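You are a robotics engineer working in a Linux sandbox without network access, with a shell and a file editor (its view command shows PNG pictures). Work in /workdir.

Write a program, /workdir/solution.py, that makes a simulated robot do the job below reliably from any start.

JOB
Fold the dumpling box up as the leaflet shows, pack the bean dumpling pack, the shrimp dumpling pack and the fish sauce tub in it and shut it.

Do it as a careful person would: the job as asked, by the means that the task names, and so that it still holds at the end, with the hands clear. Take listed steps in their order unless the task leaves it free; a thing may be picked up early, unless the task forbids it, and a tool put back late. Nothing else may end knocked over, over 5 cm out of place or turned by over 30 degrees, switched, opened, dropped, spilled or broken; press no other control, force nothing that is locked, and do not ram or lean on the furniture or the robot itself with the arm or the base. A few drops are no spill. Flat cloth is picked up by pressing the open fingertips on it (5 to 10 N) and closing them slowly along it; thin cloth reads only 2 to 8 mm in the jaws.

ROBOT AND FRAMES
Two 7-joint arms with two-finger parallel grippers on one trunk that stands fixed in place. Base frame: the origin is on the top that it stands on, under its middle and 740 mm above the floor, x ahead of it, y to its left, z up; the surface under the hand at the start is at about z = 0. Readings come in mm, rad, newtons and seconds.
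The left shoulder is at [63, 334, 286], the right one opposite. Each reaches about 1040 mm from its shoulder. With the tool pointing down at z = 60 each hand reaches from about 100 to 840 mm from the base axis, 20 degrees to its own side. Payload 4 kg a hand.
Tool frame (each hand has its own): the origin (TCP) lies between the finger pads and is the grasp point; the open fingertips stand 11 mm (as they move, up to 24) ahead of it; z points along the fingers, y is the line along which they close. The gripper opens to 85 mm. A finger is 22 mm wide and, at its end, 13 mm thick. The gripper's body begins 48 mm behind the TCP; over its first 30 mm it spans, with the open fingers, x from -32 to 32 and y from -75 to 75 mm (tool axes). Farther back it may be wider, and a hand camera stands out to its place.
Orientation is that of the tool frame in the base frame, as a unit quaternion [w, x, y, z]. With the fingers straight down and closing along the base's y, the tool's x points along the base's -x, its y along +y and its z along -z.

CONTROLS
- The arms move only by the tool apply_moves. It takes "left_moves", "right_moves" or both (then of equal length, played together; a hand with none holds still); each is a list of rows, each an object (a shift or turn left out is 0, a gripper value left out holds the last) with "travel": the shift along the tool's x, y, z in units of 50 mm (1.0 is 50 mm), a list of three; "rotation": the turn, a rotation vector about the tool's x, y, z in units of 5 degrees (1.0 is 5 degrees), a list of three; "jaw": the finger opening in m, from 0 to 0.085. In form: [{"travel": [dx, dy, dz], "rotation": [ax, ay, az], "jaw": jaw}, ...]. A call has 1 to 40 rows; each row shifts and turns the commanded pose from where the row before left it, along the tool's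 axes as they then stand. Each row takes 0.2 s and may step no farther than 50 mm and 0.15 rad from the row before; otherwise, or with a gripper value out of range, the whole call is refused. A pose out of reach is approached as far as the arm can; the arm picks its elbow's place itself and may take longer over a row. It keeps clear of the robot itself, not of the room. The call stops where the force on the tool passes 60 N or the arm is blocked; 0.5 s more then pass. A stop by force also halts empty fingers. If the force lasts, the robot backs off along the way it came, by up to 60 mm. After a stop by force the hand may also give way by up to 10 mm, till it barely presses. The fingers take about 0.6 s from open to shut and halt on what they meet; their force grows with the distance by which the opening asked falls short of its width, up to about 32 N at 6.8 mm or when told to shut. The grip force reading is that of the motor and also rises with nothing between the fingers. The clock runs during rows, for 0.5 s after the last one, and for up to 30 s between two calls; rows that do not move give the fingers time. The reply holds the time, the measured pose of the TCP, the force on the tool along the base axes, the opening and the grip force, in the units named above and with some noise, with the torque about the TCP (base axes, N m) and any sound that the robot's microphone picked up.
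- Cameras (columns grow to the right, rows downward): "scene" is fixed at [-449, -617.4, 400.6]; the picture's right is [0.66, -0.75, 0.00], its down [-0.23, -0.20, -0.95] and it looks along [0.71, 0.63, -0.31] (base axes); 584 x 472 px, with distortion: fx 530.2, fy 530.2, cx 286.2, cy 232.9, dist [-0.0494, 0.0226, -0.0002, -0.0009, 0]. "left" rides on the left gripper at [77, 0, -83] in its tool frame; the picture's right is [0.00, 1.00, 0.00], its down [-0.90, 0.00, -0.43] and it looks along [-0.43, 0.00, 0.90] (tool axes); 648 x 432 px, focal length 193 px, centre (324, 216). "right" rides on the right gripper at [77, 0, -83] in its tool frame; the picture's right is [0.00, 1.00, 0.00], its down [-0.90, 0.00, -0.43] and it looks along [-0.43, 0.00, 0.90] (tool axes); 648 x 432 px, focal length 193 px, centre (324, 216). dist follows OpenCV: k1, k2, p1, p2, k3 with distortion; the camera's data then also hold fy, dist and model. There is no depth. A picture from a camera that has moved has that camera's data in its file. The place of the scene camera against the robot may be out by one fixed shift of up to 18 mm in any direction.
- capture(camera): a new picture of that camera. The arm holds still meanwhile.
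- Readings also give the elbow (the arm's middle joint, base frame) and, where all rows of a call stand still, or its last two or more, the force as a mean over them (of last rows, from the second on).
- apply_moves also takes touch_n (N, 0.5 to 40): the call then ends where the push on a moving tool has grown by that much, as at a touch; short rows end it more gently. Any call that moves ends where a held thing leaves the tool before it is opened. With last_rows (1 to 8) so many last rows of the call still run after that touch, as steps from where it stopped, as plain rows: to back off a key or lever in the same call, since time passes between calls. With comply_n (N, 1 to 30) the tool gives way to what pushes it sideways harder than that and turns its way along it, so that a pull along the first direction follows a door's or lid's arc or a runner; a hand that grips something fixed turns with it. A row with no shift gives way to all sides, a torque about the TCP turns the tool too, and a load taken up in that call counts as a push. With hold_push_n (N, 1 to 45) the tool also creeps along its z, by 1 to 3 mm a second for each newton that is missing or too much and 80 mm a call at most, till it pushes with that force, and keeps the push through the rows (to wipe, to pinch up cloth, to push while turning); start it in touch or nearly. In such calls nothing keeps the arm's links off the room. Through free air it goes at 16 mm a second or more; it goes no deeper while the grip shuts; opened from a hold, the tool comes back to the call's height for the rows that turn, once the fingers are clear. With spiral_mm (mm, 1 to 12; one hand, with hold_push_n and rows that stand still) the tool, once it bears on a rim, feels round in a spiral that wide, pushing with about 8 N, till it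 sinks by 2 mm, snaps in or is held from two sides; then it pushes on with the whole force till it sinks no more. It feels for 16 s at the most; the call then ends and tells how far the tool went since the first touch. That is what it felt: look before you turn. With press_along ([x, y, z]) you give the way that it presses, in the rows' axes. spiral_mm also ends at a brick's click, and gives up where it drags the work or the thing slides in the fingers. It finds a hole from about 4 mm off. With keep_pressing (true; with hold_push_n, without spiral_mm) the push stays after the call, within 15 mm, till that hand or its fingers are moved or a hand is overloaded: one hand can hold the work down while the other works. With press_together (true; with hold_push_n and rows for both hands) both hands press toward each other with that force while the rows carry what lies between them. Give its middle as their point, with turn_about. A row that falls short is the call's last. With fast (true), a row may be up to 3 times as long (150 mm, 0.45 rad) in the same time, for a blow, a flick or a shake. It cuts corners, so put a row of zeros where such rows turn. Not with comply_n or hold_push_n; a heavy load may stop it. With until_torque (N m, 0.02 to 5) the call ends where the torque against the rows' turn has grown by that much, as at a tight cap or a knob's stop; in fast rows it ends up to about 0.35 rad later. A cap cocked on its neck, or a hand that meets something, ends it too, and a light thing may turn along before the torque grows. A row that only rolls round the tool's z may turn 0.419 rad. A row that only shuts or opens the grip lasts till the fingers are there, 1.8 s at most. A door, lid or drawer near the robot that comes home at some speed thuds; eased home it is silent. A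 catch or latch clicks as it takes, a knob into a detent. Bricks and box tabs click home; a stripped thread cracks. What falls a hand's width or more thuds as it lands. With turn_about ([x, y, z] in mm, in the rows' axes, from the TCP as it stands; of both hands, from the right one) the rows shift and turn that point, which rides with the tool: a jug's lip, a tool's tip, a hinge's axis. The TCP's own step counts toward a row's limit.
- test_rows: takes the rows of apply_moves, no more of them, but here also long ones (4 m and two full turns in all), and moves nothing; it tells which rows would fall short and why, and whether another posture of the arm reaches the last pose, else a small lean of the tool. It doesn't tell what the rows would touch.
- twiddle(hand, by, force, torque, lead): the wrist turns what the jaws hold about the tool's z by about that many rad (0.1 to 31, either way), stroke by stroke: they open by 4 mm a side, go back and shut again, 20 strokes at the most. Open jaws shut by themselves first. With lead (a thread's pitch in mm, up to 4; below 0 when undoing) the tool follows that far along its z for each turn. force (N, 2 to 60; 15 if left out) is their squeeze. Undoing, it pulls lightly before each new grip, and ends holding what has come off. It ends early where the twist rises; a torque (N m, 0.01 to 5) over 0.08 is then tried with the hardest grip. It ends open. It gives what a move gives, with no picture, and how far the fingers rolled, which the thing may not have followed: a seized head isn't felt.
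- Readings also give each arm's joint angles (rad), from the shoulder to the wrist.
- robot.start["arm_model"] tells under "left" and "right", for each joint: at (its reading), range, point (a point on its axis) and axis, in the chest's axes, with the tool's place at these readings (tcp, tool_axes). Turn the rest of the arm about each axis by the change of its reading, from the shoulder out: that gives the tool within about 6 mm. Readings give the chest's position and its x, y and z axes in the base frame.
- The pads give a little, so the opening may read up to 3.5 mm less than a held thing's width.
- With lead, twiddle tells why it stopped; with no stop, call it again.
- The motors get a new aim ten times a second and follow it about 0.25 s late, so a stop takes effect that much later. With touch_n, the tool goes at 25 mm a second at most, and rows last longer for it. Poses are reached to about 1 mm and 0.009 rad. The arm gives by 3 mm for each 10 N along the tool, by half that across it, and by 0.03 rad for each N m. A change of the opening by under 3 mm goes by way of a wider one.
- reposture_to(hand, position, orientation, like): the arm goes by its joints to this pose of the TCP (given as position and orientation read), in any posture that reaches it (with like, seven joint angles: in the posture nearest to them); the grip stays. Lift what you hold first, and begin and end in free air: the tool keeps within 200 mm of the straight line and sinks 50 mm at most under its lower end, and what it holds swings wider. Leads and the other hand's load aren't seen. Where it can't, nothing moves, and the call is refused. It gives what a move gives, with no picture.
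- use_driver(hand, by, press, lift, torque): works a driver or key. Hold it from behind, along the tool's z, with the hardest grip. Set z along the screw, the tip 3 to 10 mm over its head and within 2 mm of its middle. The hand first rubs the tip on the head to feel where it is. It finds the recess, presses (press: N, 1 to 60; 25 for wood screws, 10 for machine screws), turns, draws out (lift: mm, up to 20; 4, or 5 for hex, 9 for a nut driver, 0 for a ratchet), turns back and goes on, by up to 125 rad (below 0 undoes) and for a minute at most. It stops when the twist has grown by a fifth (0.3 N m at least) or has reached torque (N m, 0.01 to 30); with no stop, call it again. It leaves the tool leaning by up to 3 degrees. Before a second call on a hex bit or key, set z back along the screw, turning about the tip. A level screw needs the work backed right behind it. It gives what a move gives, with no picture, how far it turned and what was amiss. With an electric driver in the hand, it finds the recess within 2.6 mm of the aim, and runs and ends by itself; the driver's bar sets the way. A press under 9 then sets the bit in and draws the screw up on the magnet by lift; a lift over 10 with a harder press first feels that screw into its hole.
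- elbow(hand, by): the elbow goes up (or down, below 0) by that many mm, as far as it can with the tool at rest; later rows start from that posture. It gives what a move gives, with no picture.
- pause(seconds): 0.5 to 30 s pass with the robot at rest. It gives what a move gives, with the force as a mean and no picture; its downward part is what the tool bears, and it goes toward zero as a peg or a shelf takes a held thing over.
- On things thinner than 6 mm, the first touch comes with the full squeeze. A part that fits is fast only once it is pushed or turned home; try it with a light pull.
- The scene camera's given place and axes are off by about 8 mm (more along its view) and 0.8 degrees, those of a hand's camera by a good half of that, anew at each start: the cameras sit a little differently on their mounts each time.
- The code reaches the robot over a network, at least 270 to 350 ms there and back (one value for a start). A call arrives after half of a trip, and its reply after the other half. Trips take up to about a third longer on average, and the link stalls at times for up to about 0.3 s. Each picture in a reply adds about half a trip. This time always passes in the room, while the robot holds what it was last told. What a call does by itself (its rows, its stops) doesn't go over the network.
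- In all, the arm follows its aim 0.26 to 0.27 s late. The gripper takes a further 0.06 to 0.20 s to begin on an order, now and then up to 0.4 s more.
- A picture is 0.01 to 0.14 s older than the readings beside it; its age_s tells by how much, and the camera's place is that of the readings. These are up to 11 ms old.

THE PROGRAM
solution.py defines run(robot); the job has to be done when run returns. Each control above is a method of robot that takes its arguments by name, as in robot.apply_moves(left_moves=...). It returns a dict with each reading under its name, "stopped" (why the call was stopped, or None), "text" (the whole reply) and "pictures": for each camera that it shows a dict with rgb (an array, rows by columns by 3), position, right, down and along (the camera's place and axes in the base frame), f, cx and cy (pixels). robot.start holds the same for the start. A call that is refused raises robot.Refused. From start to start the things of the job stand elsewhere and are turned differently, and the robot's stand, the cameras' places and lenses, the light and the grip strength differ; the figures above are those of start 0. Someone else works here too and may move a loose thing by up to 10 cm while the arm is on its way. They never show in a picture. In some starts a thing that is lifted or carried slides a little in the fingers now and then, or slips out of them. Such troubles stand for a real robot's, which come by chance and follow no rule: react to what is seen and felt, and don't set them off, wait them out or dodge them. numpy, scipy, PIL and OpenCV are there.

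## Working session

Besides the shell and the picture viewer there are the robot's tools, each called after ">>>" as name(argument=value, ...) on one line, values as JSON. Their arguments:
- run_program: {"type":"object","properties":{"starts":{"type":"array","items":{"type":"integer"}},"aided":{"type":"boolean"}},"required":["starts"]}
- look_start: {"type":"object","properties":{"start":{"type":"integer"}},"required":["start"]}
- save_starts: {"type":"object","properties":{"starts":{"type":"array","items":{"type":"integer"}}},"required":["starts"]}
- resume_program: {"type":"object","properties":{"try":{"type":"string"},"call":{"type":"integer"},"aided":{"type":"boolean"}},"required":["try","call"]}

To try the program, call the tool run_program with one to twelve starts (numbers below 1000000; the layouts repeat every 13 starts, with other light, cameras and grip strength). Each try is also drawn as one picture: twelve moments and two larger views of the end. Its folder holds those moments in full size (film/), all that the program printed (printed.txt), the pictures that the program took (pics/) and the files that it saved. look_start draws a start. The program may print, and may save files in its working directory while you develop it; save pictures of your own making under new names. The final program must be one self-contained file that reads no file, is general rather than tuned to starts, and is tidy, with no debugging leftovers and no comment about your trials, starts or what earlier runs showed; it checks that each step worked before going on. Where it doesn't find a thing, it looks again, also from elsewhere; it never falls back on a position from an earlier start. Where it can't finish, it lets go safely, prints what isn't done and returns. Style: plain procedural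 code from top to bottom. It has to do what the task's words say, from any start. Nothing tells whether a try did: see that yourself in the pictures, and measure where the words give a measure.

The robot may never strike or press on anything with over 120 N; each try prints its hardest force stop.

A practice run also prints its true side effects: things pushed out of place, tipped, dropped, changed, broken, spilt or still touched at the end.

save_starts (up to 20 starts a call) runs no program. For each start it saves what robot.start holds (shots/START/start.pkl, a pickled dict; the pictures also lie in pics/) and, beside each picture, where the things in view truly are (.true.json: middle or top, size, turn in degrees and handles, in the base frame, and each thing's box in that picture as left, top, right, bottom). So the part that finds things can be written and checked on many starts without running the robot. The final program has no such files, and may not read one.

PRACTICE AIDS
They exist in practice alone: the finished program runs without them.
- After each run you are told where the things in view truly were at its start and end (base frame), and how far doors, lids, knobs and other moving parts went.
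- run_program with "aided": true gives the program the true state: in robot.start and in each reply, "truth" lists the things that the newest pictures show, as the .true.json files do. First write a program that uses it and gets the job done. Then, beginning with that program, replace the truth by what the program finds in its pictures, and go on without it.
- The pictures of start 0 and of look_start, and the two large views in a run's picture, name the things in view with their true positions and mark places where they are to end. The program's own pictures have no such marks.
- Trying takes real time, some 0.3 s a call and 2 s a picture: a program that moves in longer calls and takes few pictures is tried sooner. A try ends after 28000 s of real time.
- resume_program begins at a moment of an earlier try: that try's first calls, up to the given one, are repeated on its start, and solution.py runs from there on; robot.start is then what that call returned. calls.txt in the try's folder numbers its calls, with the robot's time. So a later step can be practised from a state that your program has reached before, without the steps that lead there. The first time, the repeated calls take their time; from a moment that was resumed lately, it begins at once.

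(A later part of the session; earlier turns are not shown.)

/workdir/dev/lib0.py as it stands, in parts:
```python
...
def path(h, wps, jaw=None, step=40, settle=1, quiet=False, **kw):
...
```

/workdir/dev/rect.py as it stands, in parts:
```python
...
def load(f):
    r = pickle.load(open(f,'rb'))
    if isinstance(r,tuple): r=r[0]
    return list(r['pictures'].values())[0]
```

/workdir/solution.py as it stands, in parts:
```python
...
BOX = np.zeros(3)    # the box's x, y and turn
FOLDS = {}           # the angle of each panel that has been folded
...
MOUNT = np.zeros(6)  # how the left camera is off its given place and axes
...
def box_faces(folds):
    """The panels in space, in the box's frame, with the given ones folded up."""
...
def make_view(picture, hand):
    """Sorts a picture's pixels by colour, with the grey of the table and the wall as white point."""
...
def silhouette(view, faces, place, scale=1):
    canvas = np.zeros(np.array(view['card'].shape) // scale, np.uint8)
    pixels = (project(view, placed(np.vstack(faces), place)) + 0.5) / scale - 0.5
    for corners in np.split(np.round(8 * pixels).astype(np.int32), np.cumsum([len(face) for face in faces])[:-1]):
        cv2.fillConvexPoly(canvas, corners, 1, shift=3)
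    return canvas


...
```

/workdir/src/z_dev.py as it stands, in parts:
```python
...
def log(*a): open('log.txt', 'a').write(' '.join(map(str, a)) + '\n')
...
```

```bash
cd /workdir && cat src/c_vision.py
```

```text
# ---------------------------------------------------------------- shapes

def rectangle(u0, u1, v0, v1):
    return [(u0, v0), (u1, v0), (u1, v1), (u0, v1)]


def blank_panels():
    """The flat blank: for each panel its parent, a point on its crease, the way outward from it and its outline."""
    panels = {'floor': (None, (0, 0), (1, 0), rectangle(-53.5, 53.5, -85.5, 85.5)),
              'front wall': ('floor', (-53.5, 0), (-1, 0), rectangle(-121.5, -53.5, -83.3, 83.3)),
              'back wall': ('floor', (53.5, 0), (1, 0), rectangle(53.5, 121.5, -83.3, 83.3)),
              'lid': ('back wall', (121.5, 0), (1, 0), rectangle(121.5, 226, -77.5, 77.5)),
              'tuck flap': ('lid', (226, 0), (1, 0), [(226, -72.5), (271, -72.5), (283, -67), (288, -55),
                                                      (288, 55), (283, 67), (271, 72.5), (226, 72.5)])}
    ear = [(55, 83.3), (119.5, 83.3), (118.5, 104), (103, 131.5), (55, 131.5)]
    wing = [(123.5, 77.5), (131, 98), (146, 119), (167, 137.5), (199.5, 137.5), (221.5, 77.5)]
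    inner = [(-51, 156), (51, 156), (48, 225.5), (-48, 225.5)]
    for side, s in SIGN.items():
        for name, parent, crease, outline in (('front ear', 'front wall', 83.3, np.multiply(ear, [-1, 1])),
                                              ('back ear', 'back wall', 83.3, ear), ('wing', 'lid', 77.5, wing),
                                              ('wall', 'floor', 85.5, rectangle(-53.5, 53.5, 85.5, 156)),
                                              ('inner wall', side + ' wall', 156, inner)):
            panels[f'{side} {name}'] = (parent, (0, s * crease), (0, s), np.multiply(outline, [1, s]))
    return panels


def box_faces(folds):
    """The panels in space, in the box's frame, with the given ones folded up."""
    frames, faces = {None: (np.eye(3), vec(0, 0, 1.5))}, []
    for name, (parent, crease, out, outline) in blank_panels().items():
        axes, origin = frames[parent]
        bend = rotation(*(folds.get(name, 0) * vec(out[1], -out[0], 0)))
        crease = vec(*crease, 0)
        axes, origin = frames[name] = axes @ bend, origin + axes @ (crease - bend @ crease)
        faces.append(np.c_[outline, np.zeros(len(outline))] @ axes.T + origin)
    return faces


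def placed(points, place):
    return np.c_[points[:, :2] @ turn(place[2]).T + place[:2], points[:, 2]]


# ---------------------------------------------------------------- pictures

def make_view(picture, hand):
    """Sorts a picture's pixels by colour, with the grey of the table and the wall as white point."""
    rgb = cv2.GaussianBlur(picture['rgb'].astype(np.float32), (0, 0), 0.7) + 6
    r, g, b = np.log(rgb).transpose(2, 0, 1)
    warm, leafy = r - b, g - (r + b) / 2
    bright = rgb.min(2) > np.percentile(rgb.min(2), 45)
    grey = bright & (warm <= np.percentile(warm[bright], 70))
    warm, leafy = warm - np.median(warm[grey]), leafy - np.median(leafy[grey])
    light = rgb.mean(2) / np.median(rgb.mean(2)[grey])
    lit = light > 0.22
    yellow, scarlet = lit & (warm > 0.8) & (leafy > 0.25), lit & (warm > 0.7) & (leafy < -0.3)
    green = (light > 0.08) & (leafy > 0.2) & ~yellow
    brown = (light > 0.1) & (warm / 2 - leafy > 0.15) & ~(yellow | scarlet | green)
    card = (light > 0.17) & (warm > 0.24) & (warm < 1.1) & (abs(leafy) < 0.16)
    return {'origin': np.array(picture['position'], float), 'f': picture['f'], 'centre': vec(picture['cx'], picture['cy']),
            'axes': np.array([picture['right'], picture['down'], picture['along']], float),
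            'mount': MOUNT if hand == 'left' else np.zeros(6), 'light': light, 'card': card, 'green': green,
            'plain': (light > 0.42) & ~(card | green | yellow | scarlet), 'brown': brown,
            'bean dumpling pack': yellow, 'shrimp dumpling pack': scarlet}


def project(view, points, mount=None):
    mount = view['mount'] if mount is None else mount
    ray = ((points - view['origin']) @ view['axes'].T - mount[:3]) @ rotation(*mount[3:])
    return view['centre'] + view['f'] * ray[..., :2] / np.maximum(ray[..., 2:], 5)


def sample(image, pixels):
    return map_coordinates(image.astype(np.float32), [pixels[..., 1], pixels[..., 0]], order=1)


def from_above(view, image, xs, ys, z):
    """The image as it lies on the level plane at height z, with x along the rows' index and y along the columns'."""
    return sample(image, project(view, np.stack(np.broadcast_arrays(xs[:, None], ys, z), -1)))


def silhouette(view, faces, place, scale=1):
    canvas = np.zeros(np.array(view['card'].shape) // scale, np.uint8)
    pixels = (project(view, placed(np.vstack(faces), place)) + 0.5) / scale - 0.5
    for corners in np.split(np.round(8 * pixels).astype(np.int32), np.cumsum([len(face) for face in faces])[:-1]):
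        cv2.fillConvexPoly(canvas, corners, 1, shift=3)
    return canvas


def search(view, faces, guess, reach, step):
    """Tries a grid of places and gives the one whose silhouette best covers the card."""
    votes = view['card'].astype(np.float32) - view['plain']
    votes = cv2.resize(votes, None, fx=0.25, fy=0.25, interpolation=cv2.INTER_AREA)
    grid = np.meshgrid(*(np.arange(-r, r + 1, s) for r, s in zip(reach, step)))
    places = np.stack(grid, -1).reshape(-1, 3) + guess
    return max(places, key=lambda place: cv2.sumElems(votes * silhouette(view, faces, place, 4))[0])


def outline_points(view, faces, place):
    """Points on the faces' edges that lie on the silhouette, where the picture's colours are clear."""
    points = np.vstack([np.linspace(a, b, 2 + int(np.linalg.norm(b - a) / 4))
                        for face in faces for a, b in zip(face, np.roll(face, 1, 0))])
    pixels = project(view, placed(points, place))
    shape = cv2.morphologyEx(silhouette(view, faces, place), cv2.MORPH_CLOSE, np.ones((5, 5)))
    clear = cv2.erode((view['light'] > 0.3).astype(np.uint8), np.ones((5, 5)), borderValue=0)
    return points[(sample(cv2.distanceTransform(shape, cv2.DIST_L2, 3), pixels) < 1.6) & (sample(clear, pixels) > 0.5)]


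def fit(views, faces, place, calibrate=False):
    """Lays the outline on the card's edge. Gives the place and the share of the outline that was found."""
    masks = [cv2.morphologyEx(view['card'].astype(np.uint8), cv2.MORPH_CLOSE, np.ones((3, 3))) for view in views]
    gaps = [cv2.distanceTransform(1 - mask, cv2.DIST_L2, 5) - cv2.distanceTransform(mask, cv2.DIST_L2, 5) + mask - 0.5
            for mask in masks]
    guess = np.r_[place, 0, MOUNT[:6 * calibrate]]
    for slack in (4, 1.5, 0.7):
        points = [outline_points(view, faces, guess[:3]) for view in views]
        if sum(map(len, points)) < 20:
            return guess[:3], 0

        def misses(p):
            mount = p[4:] if calibrate else None
            return np.concatenate([sample(gap, project(view, placed(on, p), mount)) - p[3]
                                   for view, gap, on in zip(views, gaps, points)])

        def costs(p):
            return np.r_[slack * np.arctan(misses(p) / slack), 6 * p[3], p[4:7] / 3, p[7:] * 3]

        guess = least_squares(costs, guess, jac=lambda p: slopes(costs, p), max_nfev=25).x
    if calibrate:
        MOUNT[:] = guess[4:]
    return guess[:3], np.mean(abs(misses(guess)) < 1.5)


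def slopes(function, at_values):
    steps = 0.1 * np.eye(len(at_values))
    return np.transpose([(function(at_values + step) - function(at_values - step)) / 0.2 for step in steps])


def spot_box(view, guess, reach=(112, 112, 30)):
    """The box's place as folded so far, or None. It is searched for more widely where it isn't at the guess."""
    faces = box_faces(FOLDS)
    place, share = fit([view], faces, guess)
    if share < 0.75:
        wide = search(view, faces, guess, reach, (16, 16, 10))
        place, share = max((place, share), fit([view], faces, wide), key=lambda found: found[1])
    return place if share > 0.5 else None


def best_folds(view, candidates):
    """Of these sets of panel angles, the one with which the box's silhouette fits the picture best."""
    votes = view['card'].astype(np.float32) - view['plain']
    scores = [np.sum(votes * silhouette(view, box_faces({**FOLDS, **folds}), BOX)) for folds in candidates]
    trace('angle', candidates[np.argmax(scores)], (np.array(scores) - max(scores))[:20])  #DEV
    return candidates[np.argmax(scores)]


def panel_angle(view, name, angles):
    return best_folds(view, [{name: angle} for angle in angles])[name]


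def on_table(x, y):
    return (x > TABLE_EDGE) & ((x < STATE['wall'] - LEAFLET[0]) | (y > LEAFLET[1]))


def patches(view, colour, xs, ys, z):
    """The place, width and length of each patch of that colour, taken as lying at height z."""
    mask = cv2.morphologyEx((from_above(view, view[colour], xs, ys, z) > 0.5).astype(np.uint8), cv2.MORPH_CLOSE, np.ones((7, 7)))
    for contour in cv2.findContours(mask, cv2.RETR_EXTERNAL, cv2.CHAIN_APPROX_NONE)[0]:
        (j, i), size, angle = cv2.minAreaRect(contour)
        yield vec(xs[0] + PITCH * i, ys[0] + PITCH * j, 90 * (size[1] > size[0]) - angle), PITCH * min(size), PITCH * max(size)


def share_of(view, colour, points, place):
    return sample(view[colour], project(view, placed(points, place))).mean()


def spot_pack(view, name, xs, ys, z):
    """A pack is told by the colour of the band across its middle, which has green wrapper beside it."""
    ends = np.array([(u, v, z - 3) for u in (-28, -23, 23, 28) for v in range(-18, 19, 6)])
    best, best_share = None, 0.35
    for place, width, length in patches(view, name, xs, ys, z - 3):
        share = share_of(view, 'green', ends, place)
        if 18 < width < 44 and 40 < length < 72 and share > best_share:
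            best, best_share = place, share
    trace(name, best, best_share)  #DEV
    return best


def circle_points(radius, z):
    return np.array([(radius * cos(angle), radius * sin(angle), z) for angle in range(0, 360, 30)])


def spot_tub_on_side(view):
    """A tub on its side is a brown strip that tapers toward its base. Gives its place, turned that way, or None."""
    xs, ys = np.arange(TABLE_EDGE, STATE['wall'], PITCH), np.arange(-400, 270, PITCH)
    corners = np.array([(6, v, 25) for v in (-22, -19, -16, 16, 19, 22)])
    for place, width, length in patches(view, 'brown', xs, ys, 25):
        alone = on_table(place[0] + 20, place[1]) and share_of(view, 'plain', circle_points(40, 25), place) > 0.7
        if 15 < width < 30 and 38 < length < 54 and alone:
            return min(place, place + [0, 0, 180], key=lambda turned: share_of(view, 'brown', corners, turned))
    return None


def spot_upturned_tub(view, xs, ys, z):
    """A tub that has fallen on its lid is a brown disc with bare table round it."""
    for place, width, length in patches(view, 'brown', xs, ys, z - ITEM_HEIGHT / 2):
        if 36 < width < 54 and length < 70 and on_table(*place[:2]) and all(
                share_of(view, colour, circle_points(radius, height), place) > least
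                for colour, radius, height, least in (('brown', 8, z, 0.9), ('brown', 15, z, 0.8), ('plain', 38, 0, 0.7))):
            return place * [1, 1, 0]
    return None


def spot_tub(view, xs, ys, z):
    """The tub's lid is a bright, lettered disc with a darker ring all round it."""
    light, radius = from_above(view, view['light'], xs, ys, z), ITEMS['fish sauce tub'][0] / 2

    def circle(r):
        shifts = [np.float32([[1, 0, -r * sin(angle) / PITCH], [0, 1, -r * cos(angle) / PITCH]]) for angle in range(0, 360, 20)]
        return np.array([cv2.warpAffine(light, shift, light.shape[::-1]) for shift in shifts])

    rim, ring = circle(radius - 3), circle(radius + 3)
    brightness = np.maximum(np.median(rim, 0), 0.01)
    letters = cv2.blur(light, (11, 11)) / brightness
    drops = np.sort(np.minimum((rim - ring) / brightness, 0.3), 0)
    score = drops[1:].mean(0) * (drops[2] > 0.02) * (np.sort(rim, 0)[2] > 0.75 * brightness)
    shaded = xs[:, None] > STATE['wall'] - 105
    score *= (brightness > np.where(shaded, 0.55, 0.75)) * (letters > 0.5) * (letters < 0.97)
    score *= on_table(xs[:, None], ys)
    i, j = np.unravel_index(np.argmax(score), score.shape)
    trace('tub', xs[i], ys[j], score[i, j], brightness[i, j], letters[i, j], drops[2, i, j])  #DEV
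    if score[i, j] < 0.13:
        return spot_upturned_tub(view, xs, ys, z)
    peak = np.argwhere(score > 0.85 * score[i, j])
    i, j = peak[np.linalg.norm(peak - [i, j], axis=1) < 4].mean(0)
    return vec(xs[0] + PITCH * i, ys[0] + PITCH * j, 0)


def spot_item(view, name, middle, reach, z=ITEM_HEIGHT):
    """The place of an item whose top is at height z and within that reach of the middle, or None."""
    xs, ys = (np.arange(value - reach - 40, value + reach + 40, PITCH) for value in middle[:2])
    return spot_tub(view, xs, ys, z) if 'tub' in name else spot_pack(view, name, xs, ys, z)
```

```bash
cd /workdir && cat dev/pv.py && python3 dev/pv.py 084_start1067:379 084_start1060:330 084_start1063:326 ; for s in 1061 1062 1064 1065 1066 1068 1069 1070 1081; do echo "== $s"; awk '/MARK.*curl_tuck/{f=1} /MARK.*shut_lid/{f=0} f' runs/084_start$s/log.txt | grep -oE '(^#[0-9]+|FUMBLE.*| l=-?[0-9]+| tf=[0-9]+|F\[[^]]*\]|angle \{[^}]*\})' | tr '\n' ' ' | sed 's/#/\n#/g' | cut -c1-100; done
```

```text
import sys,pickle,glob,cv2,numpy as np
ims=[]
for a in sys.argv[1:]:
    d,n=a.split(':'); d=sorted(glob.glob('/workdir/runs/'+d+'*'))[0]
    if n[0]=='f': im=cv2.imread(sorted(glob.glob(d+'/film/*'))[int(n[1:])])
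    else: im=list(pickle.load(open('%s/p%03d.pkl'%(d,int(n)),'rb'))[0]['pictures'].values())[0]['rgb'][...,::-1].copy()
    ims.append(cv2.resize(im,(648,432)))
c=min(2,len(ims))
while len(ims)%c: ims.append(ims[0]*0)
cv2.imwrite('/workdir/tmp/a.png',np.vstack([np.hstack(ims[i:i+c]) for i in range(0,len(ims),c)]))
== 1061

#322  l=2  tf=41 F[-13.   -0.4   5.4] 
#323  l=17  tf=68 F[ 0.1 -0.3  0.9] 
#324  l=16  tf=68 F[-0.2  0.1 -0.1] 
#325  l=16  tf=69 F[ 0.1  0.2 -0.4] 
#326  l=49  tf=109 F[-2.8 -0.6  3.2] 
#327  l=49  tf=109 F[-0.1  0.2  0.4] 
#328 angle {'lid': 50, 'tuck flap': 110} 
== 1062

#335  l=2  tf=43 F[-14.1  -1.7   7. ] 
#336  l=17  tf=71 F[-0.1  0.1  1.3] 
#337  l=17  tf=71 F[-0.4  0.1 -0.1] 
#338  l=17  tf=71 F[-0.9 -0.4  0.6] 
#339  l=49  tf=106 F[-2.4 -0.9  2.4] 
#340  l=49  tf=107 F[0.2 0.3 0.5] 
#341 angle {'lid': 50, 'tuck flap': 110} 
== 1064

#338  l=2  tf=43 F[-13.    0.2   6.8] 
#339  l=18  tf=71 F[ 0.4 -0.2  1.2] 
#340  l=16  tf=72 F[-0.6  0.1 -0.2] 
#341  l=16  tf=72 F[-0.3 -0.4 -0.4] 
#342  l=48  tf=106 F[-3.1 -1.   3.3] 
#343  l=49  tf=107 F[0.1 0.5 0.8] 
#344 angle {'lid': 50, 'tuck flap': 105} 
== 1065

#369  l=1  tf=42 F[-15.   -2.1   7.8] 
#370  l=18  tf=66 F[0.2 0.6 1.2] 
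#371  l=18  tf=66 F[-0.5  0.1 -0.1] 
#372  l=17  tf=66 F[0.  0.8 0.1] FUMBLE curl2 
#373  l=24  tf=113 F[-1.1 -0.2  0.3] 
#374  l=24  tf=113 F[-0.3  0.4  0.7] 
#375 angle {'lid': 25, 'tuck flap': 110} 
== 1066

#321  l=2  tf=43 F[-13.6   0.5   6.1] 
#322  l=19  tf=68 F[-0.  -0.1  1. ] 
#323  l=19  tf=68 F[-0.6  0.3  0.2] 
#324  l=19  tf=68 F[-0.1  0.1  0.6] 
#325  l=49  tf=110 F[-2.9 -0.6  3. ] 
#326  l=50  tf=112 F[0.3 0.6 0.8] 
#327 angle {'lid': 50, 'tuck flap': 115} 
== 1068

#320  l=2  tf=43 F[-10.    0.6   5. ] 
#321  l=17  tf=70 F[-0.1  0.3  0.8] 
#322  l=17  tf=71 F[-0.2  0.  -0.1] 
#323  l=17  tf=71 F[-0.3  0.1  0.5] 
#324  l=48  tf=105 F[-2.5 -1.4  3.1] 
#325  l=48  tf=106 F[0.3 0.2 0.3] 
#326 angle {'lid': 50, 'tuck flap': 110} 
== 1069

#340  l=2  tf=43 F[-13.8  -0.5   6.9] 
#341  l=17  tf=72 F[-0.1  0.4  1.2] 
#342  l=17  tf=72 F[-0.5 -0.1  0. ] 
#343  l=17  tf=72 F[-0.5  0.   0.3] 
#344  l=49  tf=111 F[-2.8 -0.3  2.8] 
#345  l=49  tf=112 F[0.3 0.6 0.4] 
#346 angle {'lid': 50, 'tuck flap': 110} 
== 1070

#337  l=2  tf=42 F[-13.6  -0.2   7.4] 
#338  l=18  tf=67 F[0.5 0.1 1. ] 
#339  l=18  tf=67 F[-0.7 -0.1  0. ] 
#340  l=18  tf=68 F[0.4 0.4 0.1] 
#341  l=49  tf=110 F[-3.3 -0.6  3.2] 
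#342  l=49  tf=111 F[0.  0.4 0.7] 
#343 angle {'lid': 50, 'tuck flap': 110} 
== 1081

#367  l=2  tf=44 F[-12.   -1.6   5.8] 
#368  l=18  tf=71 F[0.4 0.2 0.6] 
#369  l=18  tf=71 F[-0.   0.2 -0. ] 
#370  l=18  tf=71 F[0.4 0.7 0.6] FUMBLE curl2 
#371  l=24  tf=113 F[-2.7 -1.2  1.6] 
#372  l=24  tf=113 F[-0.3  0.2  0.2] 
#373 angle {'lid': 20, 'tuck flap': 110} 
```

View /workdir/tmp/a.png

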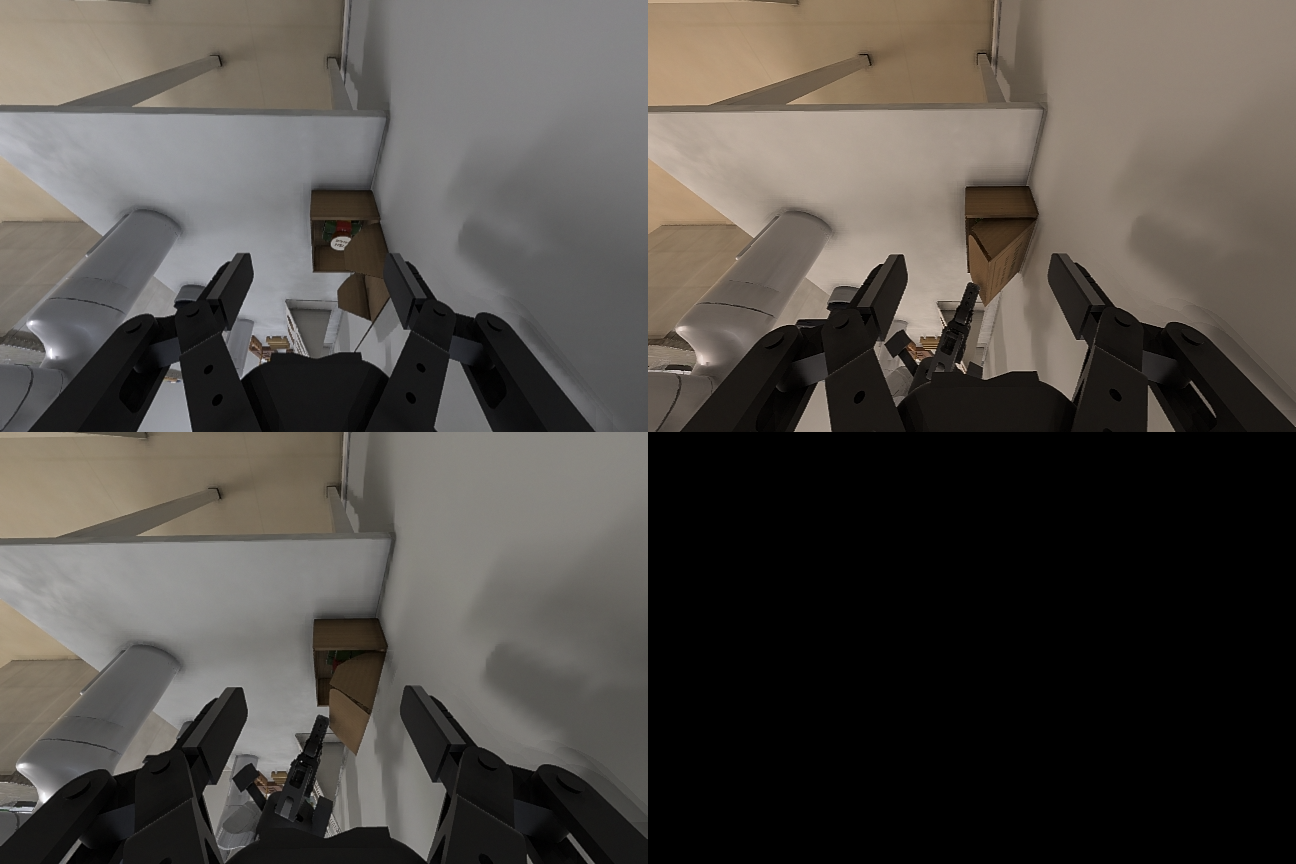

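```bash
cd /workdir && cat dev/build.py && cat > tmp/chk.py <<'E'
import sys,pickle,numpy as np,cv2
sys.path.insert(0,'/workdir')
import solution as S
S.trace=lambda *a:None
r,F,B,M,w=pickle.load(open('runs/084_start1067/p379.pkl','rb'))
S.FOLDS.update(F);S.BOX[:]=B;S.MOUNT[:]=M
print(F,B,M)
v=S.make_view(r['pictures']['left'],'left')
votes=v['card'].astype(np.float32)-v['plain']
for lid in range(-10,31,5):
    print(lid,[int(np.sum(votes*S.silhouette(v,S.box_faces({**F,'lid':lid,'tuck flap':t}),B))) for t in range(20,121,10)])
im=r['pictures']['left']['rgb'][...,::-1].copy()
m=np.dstack([v['plain']*120,v['card']*200,0*v['card']]).astype(np.uint8)
for lid,t,c in((2,42,(0,0,255)),(0,120,(255,255,0))):
    s=S.silhouette(v,S.box_faces({**F,'lid':lid,'tuck flap':t}),B)
    for x in (im,m): cv2.drawContours(x,cv2.findContours(s,cv2.RETR_LIST,cv2.CHAIN_APPROX_NONE)[0],-1,c,1)
cv2.imwrite('tmp/a.png',cv2.resize(np.hstack([im[160:350,270:450],m[160:350,270:450]]),None,fx=3,fy=3))
E
python3 tmp/chk.py
```

```text
"""build.py [final] | [RUN_DIR MARK body]"""
import sys, glob, re, ast
parts = sorted(glob.glob('/workdir/src/[a-y]_*.py'))
s = ''.join(open(p).read() for p in parts)
if sys.argv[1:] == ['final']:
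    s = ''.join(l for l in s.splitlines(True) if not l.rstrip().endswith('#DEV'))
else:
    s += open('/workdir/src/z_dev.py').read()
    if len(sys.argv) == 2: s += '\ndef run(robot):\n    STATE.update(robot=robot, reply=robot.start, clicks=0)\n    try:\n        %s\n    except RuntimeError as e: print("FAULT", e)\n    mark("end")\n' % sys.argv[1]
    if len(sys.argv) > 2:
        d = sorted(glob.glob('/workdir/runs/' + sys.argv[1] + '*'))[0]; n = int(sys.argv[2])
        s += '\ndef run(robot):\n    restore(robot, %r); DEV["n"] = %d\n    try:\n        %s\n    except RuntimeError as e: print("FAULT", e)\n    mark("end")\n' % (open('%s/state_%03d.pkl' % (d, n), 'rb').read(), n, sys.argv[3])
        print(d.split('/')[-1], [l for l in open(d + '/calls.txt') if l.split()[0] == str(n)])
ast.parse(s); open('/workdir/solution.py', 'w').write(s)
{'right back ear': 90, 'left back ear': 90, 'back wall': 90, 'front wall': 90, 'left front ear': 90, 'right front ear': 90, 'right wall': 90, 'right inner wall': 180, 'left wall': 90, 'left inner wall': 180, 'left wing': 100, 'right wing': 100} [446.  341.9   0.2] [ 1.9 -1.5 -7.1  0.   0.9 -0.3]
-10 [4682, 4727, 5010, 5355, 5533, 5428, 5412, 5436, 5524, 5612, 5630]
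-5 [4937, 5242, 5627, 6004, 5849, 5771, 5758, 5808, 5901, 6010, 6055]
0 [5319, 5729, 6155, 6081, 5929, 5874, 5902, 5990, 6087, 6183, 6245]
5 [5666, 5909, 5815, 5630, 5531, 5530, 5582, 5674, 5769, 5866, 5935]
10 [5438, 5400, 5201, 5066, 5003, 5026, 5096, 5162, 5239, 5404, 5496]
15 [4845, 4643, 4469, 4360, 4330, 4360, 4413, 4473, 4639, 4826, 4925]
20 [4103, 3913, 3771, 3700, 3693, 3697, 3755, 3882, 4082, 4272, 4390]
25 [3482, 3298, 3195, 3141, 3130, 3161, 3274, 3469, 3664, 3858, 3973]
30 [3142, 2996, 2913, 2879, 2879, 2968, 3132, 3350, 3554, 3730, 3844]
```

View /workdir/tmp/a.png

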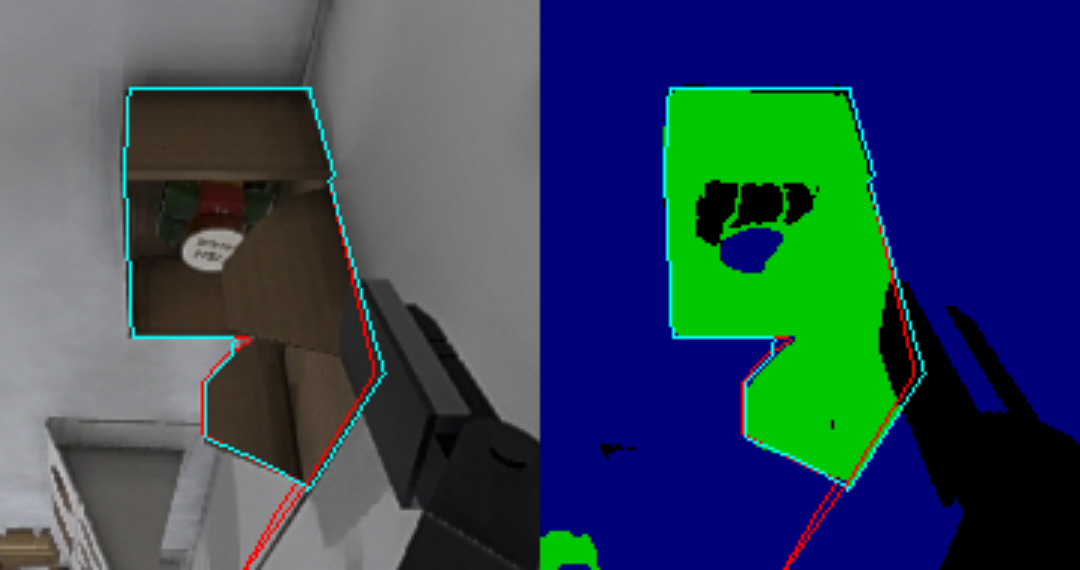

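```bash
cd /workdir && cat > dev/forces.py <<'E'
import sys,re,glob,collections,numpy as np
D=collections.defaultdict(list)
for d in sorted(glob.glob('/workdir/runs/%s_*'%sys.argv[1])):
    if len(sys.argv)>2 and d[-4:] in sys.argv[2:]: continue
    best={}
    for l in open(d+'/log.txt'):
        if not l.startswith('#') or ' PIC' in l: continue
        w=l.split()[2].replace('/fake_go','')
        for h,f in re.findall(r'\| ([lr]) .*?F\[([^\]]*)\]',l):
            f=np.array(f.split(),float); k=(w,h)
            if np.linalg.norm(f)>np.linalg.norm(best.get(k,(0,0))[0]): best[k]=(f,l.split()[0])
    for k,(f,n) in best.items(): D[k].append((np.linalg.norm(f),f,d[-4:],n))
for k,v in D.items():
    v.sort(key=lambda t:t[0])
    if v[-1][0]>7: print(k[0][-60:],k[1],len(v),'med %.0f'%v[len(v)//2][0],'max',v[-1][1],v[-1][2],v[-1][3])
E
python3 dev/forces.py 084 1067; grep -h WRIST runs/084_start1060/log.txt | cut -c1-170
```

```text
drag_blank r 11 med 11 max [-3.3 -1.5 11.7] 1064 #38
drag_blank/press/bear r 11 med 13 max [-1.4 -3.  13.8] 1063 #23
crease_back_ears/crease_back_ear/press/bear l 11 med 19 max [-0.2  0.5 21.4] 1062 #47
crease_back_ears/crease_back_ear/lift_flap r 11 med 11 max [-1.9 -6.1 11.3] 1063 #59
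crease_back_ears/crease_back_ear/lift_flap/bear r 11 med 10 max [ 0.2 -9.2  6.1] 1060 #53
crease_back_ears/crease_back_ear/press/bear r 11 med 19 max [-2.5 -6.4 18. ] 1063 #73
crease_back_ears/crease_back_ear/lift_flap l 11 med 14 max [-0.3  3.3 17.4] 1066 #87
crease_back_ears/crease_back_ear/lift_flap/bear l 11 med 13 max [-1.4 14.7  2.8] 1081 #78
raise_back_wall l 11 med 9 max [-8.2  0.7 13.1] 1081 #113
raise_front_wall/bear l 11 med 17 max [-7.4  0.6 19.4] 1081 #114
raise_front_wall/lift_flap r 11 med 7 max [-9.7 -4.7  7. ] 1081 #128
raise_front_wall/lift_flap/bear r 11 med 7 max [-7.6 -2.5  4.5] 1062 #127
raise_front_wall/bear r 11 med 7 max [-5.7 -3.5  4. ] 1065 #158
fold_sides/fold_side/raise_side_wall r 11 med 7 max [-2.6 -2.3  8.5] 1068 #194
fold_sides/fold_side/raise_side_wall l 11 med 8 max [-0.4  1.3 11.1] 1070 #166
fold_sides/fold_side/seat_tabs r 11 med 15 max [ -4.3 -10.5  24.5] 1060 #177
fold_sides/fold_side/seat_tabs l 11 med 14 max [-2.4  3.1 18.9] 1065 #224
crease_wings/crease_wing/bear l 11 med 8 max [-9.7  2.1  2.3] 1065 #335
crease_wings/crease_wing/bear r 11 med 6 max [-6.9 -3.4  1.7] 1064 #321
curl_tuck_flap r 11 med 15 max [-15.   -2.1   7.8] 1065 #369
WRIST get_ready right [ 300.  -182.3  310.     0.    -0.    -0. ] x 392 d 437..509
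WRIST get_ready left [300. 150. 310.   0.  -0.  -0.] x 397 d 444..491
WRIST feel_wall left [549.9 190.4 209.7   0.  -25.    0. ] x 419 d 300..436
WRIST raise_back_wall/turn_back_wall right [ 302.3  197.2   76.  -179.6   24.     0.2] x 428 d 537..648
WRIST raise_back_wall/turn_back_wall right [ 287.3  194.6   33.  -179.6   27.     0.2] x 428 d 642..645
WRIST raise_back_wall/turn_back_wall/grip right [ 287.5  194.4   32.6 -179.6   27.     0.2] x 428 d 642..642
```

```bash
cd /workdir && cat src/d_fold.py
```

```text
# ---------------------------------------------------------------- getting ready

def get_ready():
    """Brings both hands up into their working posture."""
    for hand, y in (('right', -160), ('left', 150)):
        AIM[hand] = measured(hand)
        go(hand, [np.r_[300, side, 310, AIM[hand][3:]] for side in (AIM[hand][1], min(AIM[hand][1], y))], jaw=85)
    take_posture('right', vec(270, -330, 320, -180, 0, 0))
    take_posture('left', vec(280, 150, 280, 180, 0, 0))


def find_blank():
    """Looks at the blank from three sides, which also tells how the camera sits on its mount."""
    faces = box_faces(FOLDS)
    for height in (230, 270):
        views = []
        for x, y, spin in ((250, 190, 180), (230, 130, 90), (290, 200, 0)):
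            go('left', vec(x, y, height, spin, 0, 0))
            views.append(look())
        guess = search(views[0], faces, vec(150, 190, 0), (144, 144, 60), (16, 16, 10))
        BOX[:], share = fit(views, faces, fit(views[:1], faces, guess)[0], calibrate=True)
        trace('blank', BOX, share, MOUNT)  #DEV
        if share > 0.6:
            return
        MOUNT[:] = 0
    raise RuntimeError('the blank was not found')


def feel_wall():
    go('left', vec(350, 190, 210, 0, -25, 0), jaw=0)
    require(not shift('left', x=200, step=10, touch_n=3), 'no wall was found behind the table')
    pose = measured('left')
    STATE['wall'] = (pose[:3] + axes(pose) @ [-11, 0, TIP])[0]
    trace('wall', STATE['wall'])  #DEV
    go('left', vec(330, 190, 230, 0, -10, 0), jaw=85)


def find_box(pose):
    """Updates the box's place from that pose of the left hand, or from nearby, and gives the view."""
    for offset in ((0, 0, 0), (0, 20, 30), (-20, -20, 50)):
        go('left', moved(pose, *offset), jaw=85)
        view = look()
        place = spot_box(view, BOX)
        trace('box', place)  #DEV
        if place is not None:
            BOX[:] = place
            return view
    raise RuntimeError('the box was lost from sight')


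def look_at_blank():
    return find_box(vec(STATE['wall'] - 190, 360, 240, 270, 0, 0))


def look_at_box():
    return find_box(vec(STATE['wall'] - 135, BOX[1] + 60, 240, 270, 0, 0))


def drag_blank():
    """Slides the blank square to the wall: first away from the leaflet, then till it nearly touches the wall.

    It follows the fingers' twist only in part and only while it slides, so it is slid to and fro where it is askew.
    """
    goal = vec(STATE['wall'] - 152, 275)
    for attempt in range(8):
        look_at_blank()
        miss = goal - at(150, 0, 0)[:2]
        if abs(miss[0]) < 5 + attempt and abs(miss[1]) < 12 and abs(BOX[2]) < 2 + attempt:
            return
        go('left', vec(STATE['wall'] - 190, 480, 240, 270, 0, 0))
        go('right', [at(150, -20, AIM['right'][2], -180), at(150, 0, 100, -180)], jaw=85)
        press('right', at(150, 0, 13, -180), 14)
        start, end = AIM['right'], goal + np.clip(0.15 * miss, -3, 3)
        spots = [start[:2], vec(min(start[0], end[0]), end[1]), end] + [end - [60, 0], end] * round(abs(BOX[2]) / 8)
        gone = np.cumsum(np.linalg.norm(np.diff(spots, axis=0), axis=1))
        spins = np.interp(gone, [0, gone[-1]], [start[3], -180 - np.clip(0.6 * BOX[2], -8, 8)])
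        go('right', [np.r_[spot, start[2], spin, 0, 0] for spot, spin in zip(spots[1:], spins)], step=20)
        shift('right', z=30)
        go('right', vec(STATE['wall'] - 250, 140, 150, -180, 0, 0))
    raise RuntimeError('the blank could not be brought to the wall')


# ---------------------------------------------------------------- folding the tray

def lift_flap(hand, crease, out, length, spin, lean, last):
    """Folds a flat flap up to the last angle.

    The finger's side first carries the flap's edge up by friction, which leaves it a little open. Then the finger goes
    under it and sweeps it over.
    """
    inward = np.r_[-turn(BOX[2]) @ out, 0]
    edge, table = 0, abs(12 * sin(lean))

    def on_arc(angle, push=0, rise=0, radius=length):
        u, v = crease + vec(*out) * (radius * cos(angle) + 11 + edge - push)
        return tip_at(u, v, table + radius * sin(angle) + rise, spin, -out[1] * lean, out[0] * lean)

    go(hand, on_arc(0, -7, 50), jaw=0)
    for _ in range(3):
        go(hand, on_arc(0, -7, 10))
        go(hand, on_arc(0, -7), step=5, rest=0)
        bear(hand, (0, 0, -1), 2.5, 0.5, 8)
        table += AIM[hand][2] - on_arc(0)[2]
        go(hand, on_arc(0), step=4, rest=0)
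        bear(hand, inward, 7.5, 3.5)
        edge -= (measured(hand) - on_arc(0))[:3] @ inward
        go(hand, [on_arc(angle, 4.5) for angle in range(0, 31, 5)], step=6, rest=3)
        carried = -force(hand) @ inward > 3
        go(hand, on_arc(30, -15), step=10, rest=0)
        if carried:
            break
        edge = 0
    go(hand, [on_arc(0, -8, 1), on_arc(8, 3, -0.11 * length)], step=10, rest=0)
    go(hand, [on_arc(angle, 3, -0.135 * length) for angle in range(10, 65, 5)], step=6, rest=0)
    go(hand, [on_arc(angle, 0, 1, 0.75 * length) for angle in np.linspace(80, last, 9)], step=8)
    back = [on_arc(angle, 0, 4, 0.75 * length) for angle in np.linspace(last - 15, 90, 4)]
    go(hand, back + [on_arc(90, -15, 40)], step=15, rest=0)


def crease_back_ear(side):
    """Lays a back ear right over, so that it stays upright, while the other hand holds the back wall down."""
    for _ in range(3):
        if side == 'right':
            go('right', at(70, -150, 90, -270, -15))
            go('left', at(110, 60, 100, 180, 20, 10), jaw=0)
            press('left', tip_at(92, 40, 6, 180, 20, 10), 20)
            lift_flap('right', (80, -83.3), (0, -1), 48, -270, -15, 180)
            shift('left', z=70)
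        else:
            go('left', at(95, 150, 100, 270, 20))
            go('right', at(85, -35, 110, -270, 0, -8), jaw=0)
            press('right', tip_at(85, -30, 3, -270, 0, -8), 20)
            lift_flap('left', (76, 83.3), (0, 1), 48, 270, -20, 180)
            shift('right', z=90)
        shift('left', z=60, rest=0)
        go('right', at(40, -150, 150, -225))
        FOLDS[side + ' back ear'] = 90
        view = look_at_blank()
        if panel_angle(view if side == 'left' else look(side), side + ' back ear', range(0, 91, 15)) > 50:
            return
        drag_blank()
    raise RuntimeError(f'the {side} back ear would not stay up')


def crease_back_ears():
    crease_back_ear('right')
    crease_back_ear('left')


def on_back_wall(angle, along=37.5, above=32, v=-82.5, lean=27):
    """A pose of the right hand that turns with the back wall; without more, the one that pinches the right ear."""
    u, z = turn(angle) @ [along, above] + [53.5, 1]
    return at(u, v, z, -180, lean - angle)


def turn_back_wall():
    """Turns the back wall up by its right ear, with the crease just clear of the table, on the way to the wall.

    Gives False as soon as the grip or a picture shows that it has not followed the hand.
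    """
    first, start = FOLDS.get('back wall', 0), BOX.copy()
    go('right', [on_back_wall(first, 36.5, 119, -70, 15), on_back_wall(first, 52.5, 75, -80, 24)], jaw=30)
    go('right', on_back_wall(first))
    grip('right', 0)
    if gap('right') < 1:
        return False
    go('left', vec(STATE['wall'] - 160, 500, 240, 270, 0, 0))
    way = []
    for angle in range(first + 5, 91, 5):
        turned = angle - first
        overhang = 235 * cos(angle - np.interp(angle, [50, 75], [6, 0]))
        BOX[:] = (min(STATE['wall'] - 64 + angle / 10 - overhang, start[0] + 4 * turned),
                  np.interp(turned, [5, 50], [start[1], 305]), np.interp(turned, [0, 40], [start[2], 0]))
        way.append(moved(on_back_wall(angle), z=min(turned / 4, np.interp(angle, [70, 90], [5, 1.5]))))
        if angle in (20, 40, 60, 90):
            go('right', way, step=10)
            way = []
            if gap('right') < 1 or panel_angle(look(), 'back wall', range(0, 91, 5)) < angle - 8:
                return False
    return True


def back_wall_angle():
    """The angle at which the back wall has come to rest, wherever the blank has slid to."""
    def share(angle):
        faces = box_faces({**FOLDS, 'back wall': angle})
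        return fit([view], faces, search(view, faces, BOX, (160, 48, 20), (16, 16, 10)))[1]

    go('left', vec(STATE['wall'] - 190, 360, 240, 270, 0, 0))
    view = look()
    return max([0, *range(10, 61, 5)], key=share)


def raise_back_wall():
    """Sets the back wall upright against the wall, where the left hand takes over and holds the box down."""
    for attempt in range(4):
        if turn_back_wall():
            break
        require(attempt < 3, 'the back wall did not come up')
        grip('right', 30)
        shift('right', x=-20, z=90)
        FOLDS['back wall'] = back_wall_angle()
        if FOLDS['back wall']:
            look_at_blank()
        else:
            drag_blank()
    FOLDS['back wall'] = 90
    look_at_box()
    go('left', [at(-70, 110, 200, 360, 0, 15), tip_at(-10, 30, 90, 360, -5, 26)], jaw=0)
    press('left', tip_at(-10, 12, 7, 360, -5, 26), 6)
    grip('right', 25)
    go('right', [at(5, -88, 100, -180, -50), at(-90, -130, 150, -180, -15)], step=25)
    floor = backed(AIM['left'], -TIP)[2] - 2.5
    go('left', [tip_at(-10, 12, floor, 360, -7, 13), tip_at(10, 12, floor, 360, -7, 13)], step=8)
    BOX[0] = STATE['wall'] - 54


def front_wall_pose(hand, u=-54.5, v=55, z=52, lean=8):
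    return at(u, SIGN[hand] * v, z, SIGN[hand] * 270, -1.5, SIGN[hand] * lean)


def raise_front_wall():
    """Folds the front wall past upright. By it the right hand takes the box to where both arms reach it well."""
    bear('left', (0, 0, -1), 18, 3)
    approach = [at(-120, -110, 150, spin, 0, -10) for spin in (0, -270)] + [front_wall_pose('right', -70, 88, 125, 20)]
    for _ in range(3):
        go('right', at(-140, -62, 130, 0, 0, -15))
        lift_flap('right', (-53.5, -62), (-1, 0), 68, 0, 22, 124)
        go('right', approach, jaw=60)
        go('right', front_wall_pose('right', -70, 62, 57, 20))
        go('right', front_wall_pose('right', -54.5, 62, 58, 20), jaw=0, step=4, rest=4)
        if gap('right') > 1:
            break
        go('right', approach[::-1], jaw=30)
    require(gap('right') > 1, 'the front wall did not come up')
    bear('left', (0, 0, -1), 3, -4)
    leftward = 345 + 1.1 * (500 - STATE['wall']) - BOX[1]
    move({hand: moved(AIM[hand], y=leftward) for hand in SIGN}, step=12)
    BOX[1] += leftward
    bear('right', (1, 0, 0), 7, 3, 16)
    go('left', backed(AIM['left'], 130))
    FOLDS['front wall'] = 90
    look_at_box()


def turn_front_ear(hand):
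    """Sweeps a front ear right round with the open jaws and pinches it to the front wall; it then stays turned in."""
    go(hand, front_wall_pose(hand, -105, 115, 120), jaw=40)
    go(hand, front_wall_pose(hand, -105, 115))
    go(hand, [front_wall_pose(hand, u, v) for u, v in ((-85, 115), (-65, 110), (-54.5, 97), (-54.5, 57))], step=12)
    grip(hand, 0)
    require(gap(hand) > 3.5, f'the {hand} front ear did not turn in')
    go(hand, front_wall_pose(hand, -50.5, 57))
    FOLDS[hand + ' front ear'] = 100


def hold_front_wall(hand):
    go(hand, [at(-100, SIGN[hand] * 160, 130, spin) for spin in (AIM[hand][3], SIGN[hand] * 270)]
       + [front_wall_pose(hand, v=65, z=120)], jaw=30)
    go(hand, front_wall_pose(hand))
    grip(hand, 0)
    require(gap(hand) > 1, 'the front wall could not be gripped')
    go(hand, front_wall_pose(hand, -50.5))


def let_go(hand):
    shift(hand, x=-3.5, rest=0)
    grip(hand, 40)
    go(hand, backed(AIM[hand], 75))


def raise_side_wall(hand, extra=0):
    """The other hand tips the box, so that a finger gets under the side strip and can sweep it upright.

    The box stands a little off the wall meanwhile, so that it tips freely and the lid's wing leans out of the strip's way.
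    """
    s, holder, spin = SIGN[hand], OTHER[hand], FORWARD[hand]
    level = AIM[holder]
    off_wall = min(measured(holder)[0] - 2, level[0] - 3) - extra

    def tipped(angle):
        v, z = turn(angle) @ [85.5 + s * (level[1] - BOX[1]), level[2]]
        return vec(off_wall, BOX[1] + s * (v - 85.5), z, level[3], level[4], level[5] - s * angle)

    def under(angle, back=0):
        lean, radius = np.interp(angle, [50, 88], [26, 18]), np.interp(angle, [40, 88], [100, 122])
        u = np.interp(angle, [45, 88], [-39.5, -35.5]) - 11 * cos(lean) - back
        return tip_at(u, s * (99.5 + radius * cos(angle)), radius * sin(angle) - 20.5 - 11 * sin(lean),
                      spin, -lean, np.interp(angle, [40, 75], [8 * (s > 0), 0]))

    go(hand, [at(-100, s * 160, 130, AIM[hand][3]), at(-100, s * 160, 130, spin)], jaw=0)
    go(holder, [tipped(0), tipped(5), tipped(10)], step=8, rest=1)
    go(hand, [under(35, 35), under(19, 25)])
    go(hand, under(19, extra), step=10, rest=1)
    move({hand: [under(25, extra), under(31, extra)], holder: [tipped(5), moved(tipped(0), z=-3)]}, step=8, rest=1)
    for back in (2, 6, 10):
        move({hand: under(36, back), holder: moved(level, x=-3 - back, z=-3)}, rest=0)
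        go(hand, [under(angle, back) for angle in range(40, 89, 8)], step=14)
        if np.linalg.norm(force(hand)) < 6:
            move({hand: under(88), holder: moved(level, z=-1)}, step=5, rest=0)
            return
        go(hand, [under(angle, back) for angle in (72, 56, 40)], step=14, rest=0)
    raise RuntimeError(f'the {hand} side wall did not come up')


def astride(hand, outer_pad, z, jaw, tilt=0):
    """The jaws across a side wall, with the tip of the outer pad so far out and at that height."""
    v, z = vec(outer_pad, z) + turn(-tilt) @ [-jaw / 2, 0]
    return tip_at(3, SIGN[hand] * v, z, FORWARD[hand], -18, SIGN[hand] * tilt, jaw=jaw)


def roll_inner_wall(hand):
    """One finger keeps the wall upright while the other rolls the strip over the ears and down inside."""
    inward = [astride(hand, v, z, 0) for v, z in ((85, 114), (65, 100), (61, 88), (64, 77))]
    if not go(hand, [moved(AIM[hand], z=14)] + inward, step=10, rest=1, touch_n=15):
        return False
    grip(hand, 64)
    stages = [(64, [(99, 77, 64), (101, 54, 64, 20)]), (60, [(88, 54, 60, 20), (88, 44, 60)]),
              (46, [(89, 38, 46)]), (34, [(89, 30, 34)]), (20, [(88, 26, 20)]), (4, [(84, 28, 4)])]
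    for jaw, spots in stages:
        go(hand, [astride(hand, *spot) for spot in spots], jaw=jaw, step=6)
        if force(hand)[2] > (7 if jaw > 50 else 15):
            return False
    return gap(hand) > 5


def seat_tabs(hand):
    """Strokes the doubled wall downward between the fingers, more firmly each time, till both tabs have clicked."""
    for jaw in (4, 3, 2):
        go(hand, astride(hand, 82 + jaw / 2, 8, jaw), step=4, rest=3)
        if STATE['clicks'] >= 2:
            return True
        grip(hand, 12)
        go(hand, astride(hand, 88, 30, 12))
        grip(hand, jaw - 1)
    return STATE['clicks'] >= 2


def fold_side(hand):
    raise_side_wall(hand)
    STATE['clicks'] = 0
    for attempt in range(1, 4):
        locked = roll_inner_wall(hand) and seat_tabs(hand)
        grip(hand, max(gap(hand), 30))
        shift(hand, z=150 - AIM[hand][2])
        trace('clicks', STATE['clicks'])  #DEV
        if locked:
            FOLDS.update({hand + ' wall': 90, hand + ' inner wall': 180, hand + ' front ear': 90})
            return
        go(hand, astride(hand, 185, 165, 0))
        if panel_angle(look(hand), hand + ' wall', range(0, 91, 15)) < 45:
            raise_side_wall(hand, 2 * attempt)
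        else:
            go(hand, astride(hand, 185, 45, 0), jaw=0)
            go(hand, [astride(hand, v, z, 0) for v, z in ((140, 45), (103, 58), (100, 80))], step=12, rest=0)
    raise RuntimeError(f'the {hand} side wall did not lock')


def fold_front_ears():
    turn_front_ear('left')
    let_go('right')
    turn_front_ear('right')
    let_go('right')


def fold_sides():
    fold_side('right')
    hold_front_wall('right')
    let_go('left')
    look_at_box()
    fold_side('left')
    let_go('right')
    look_at_box()
```

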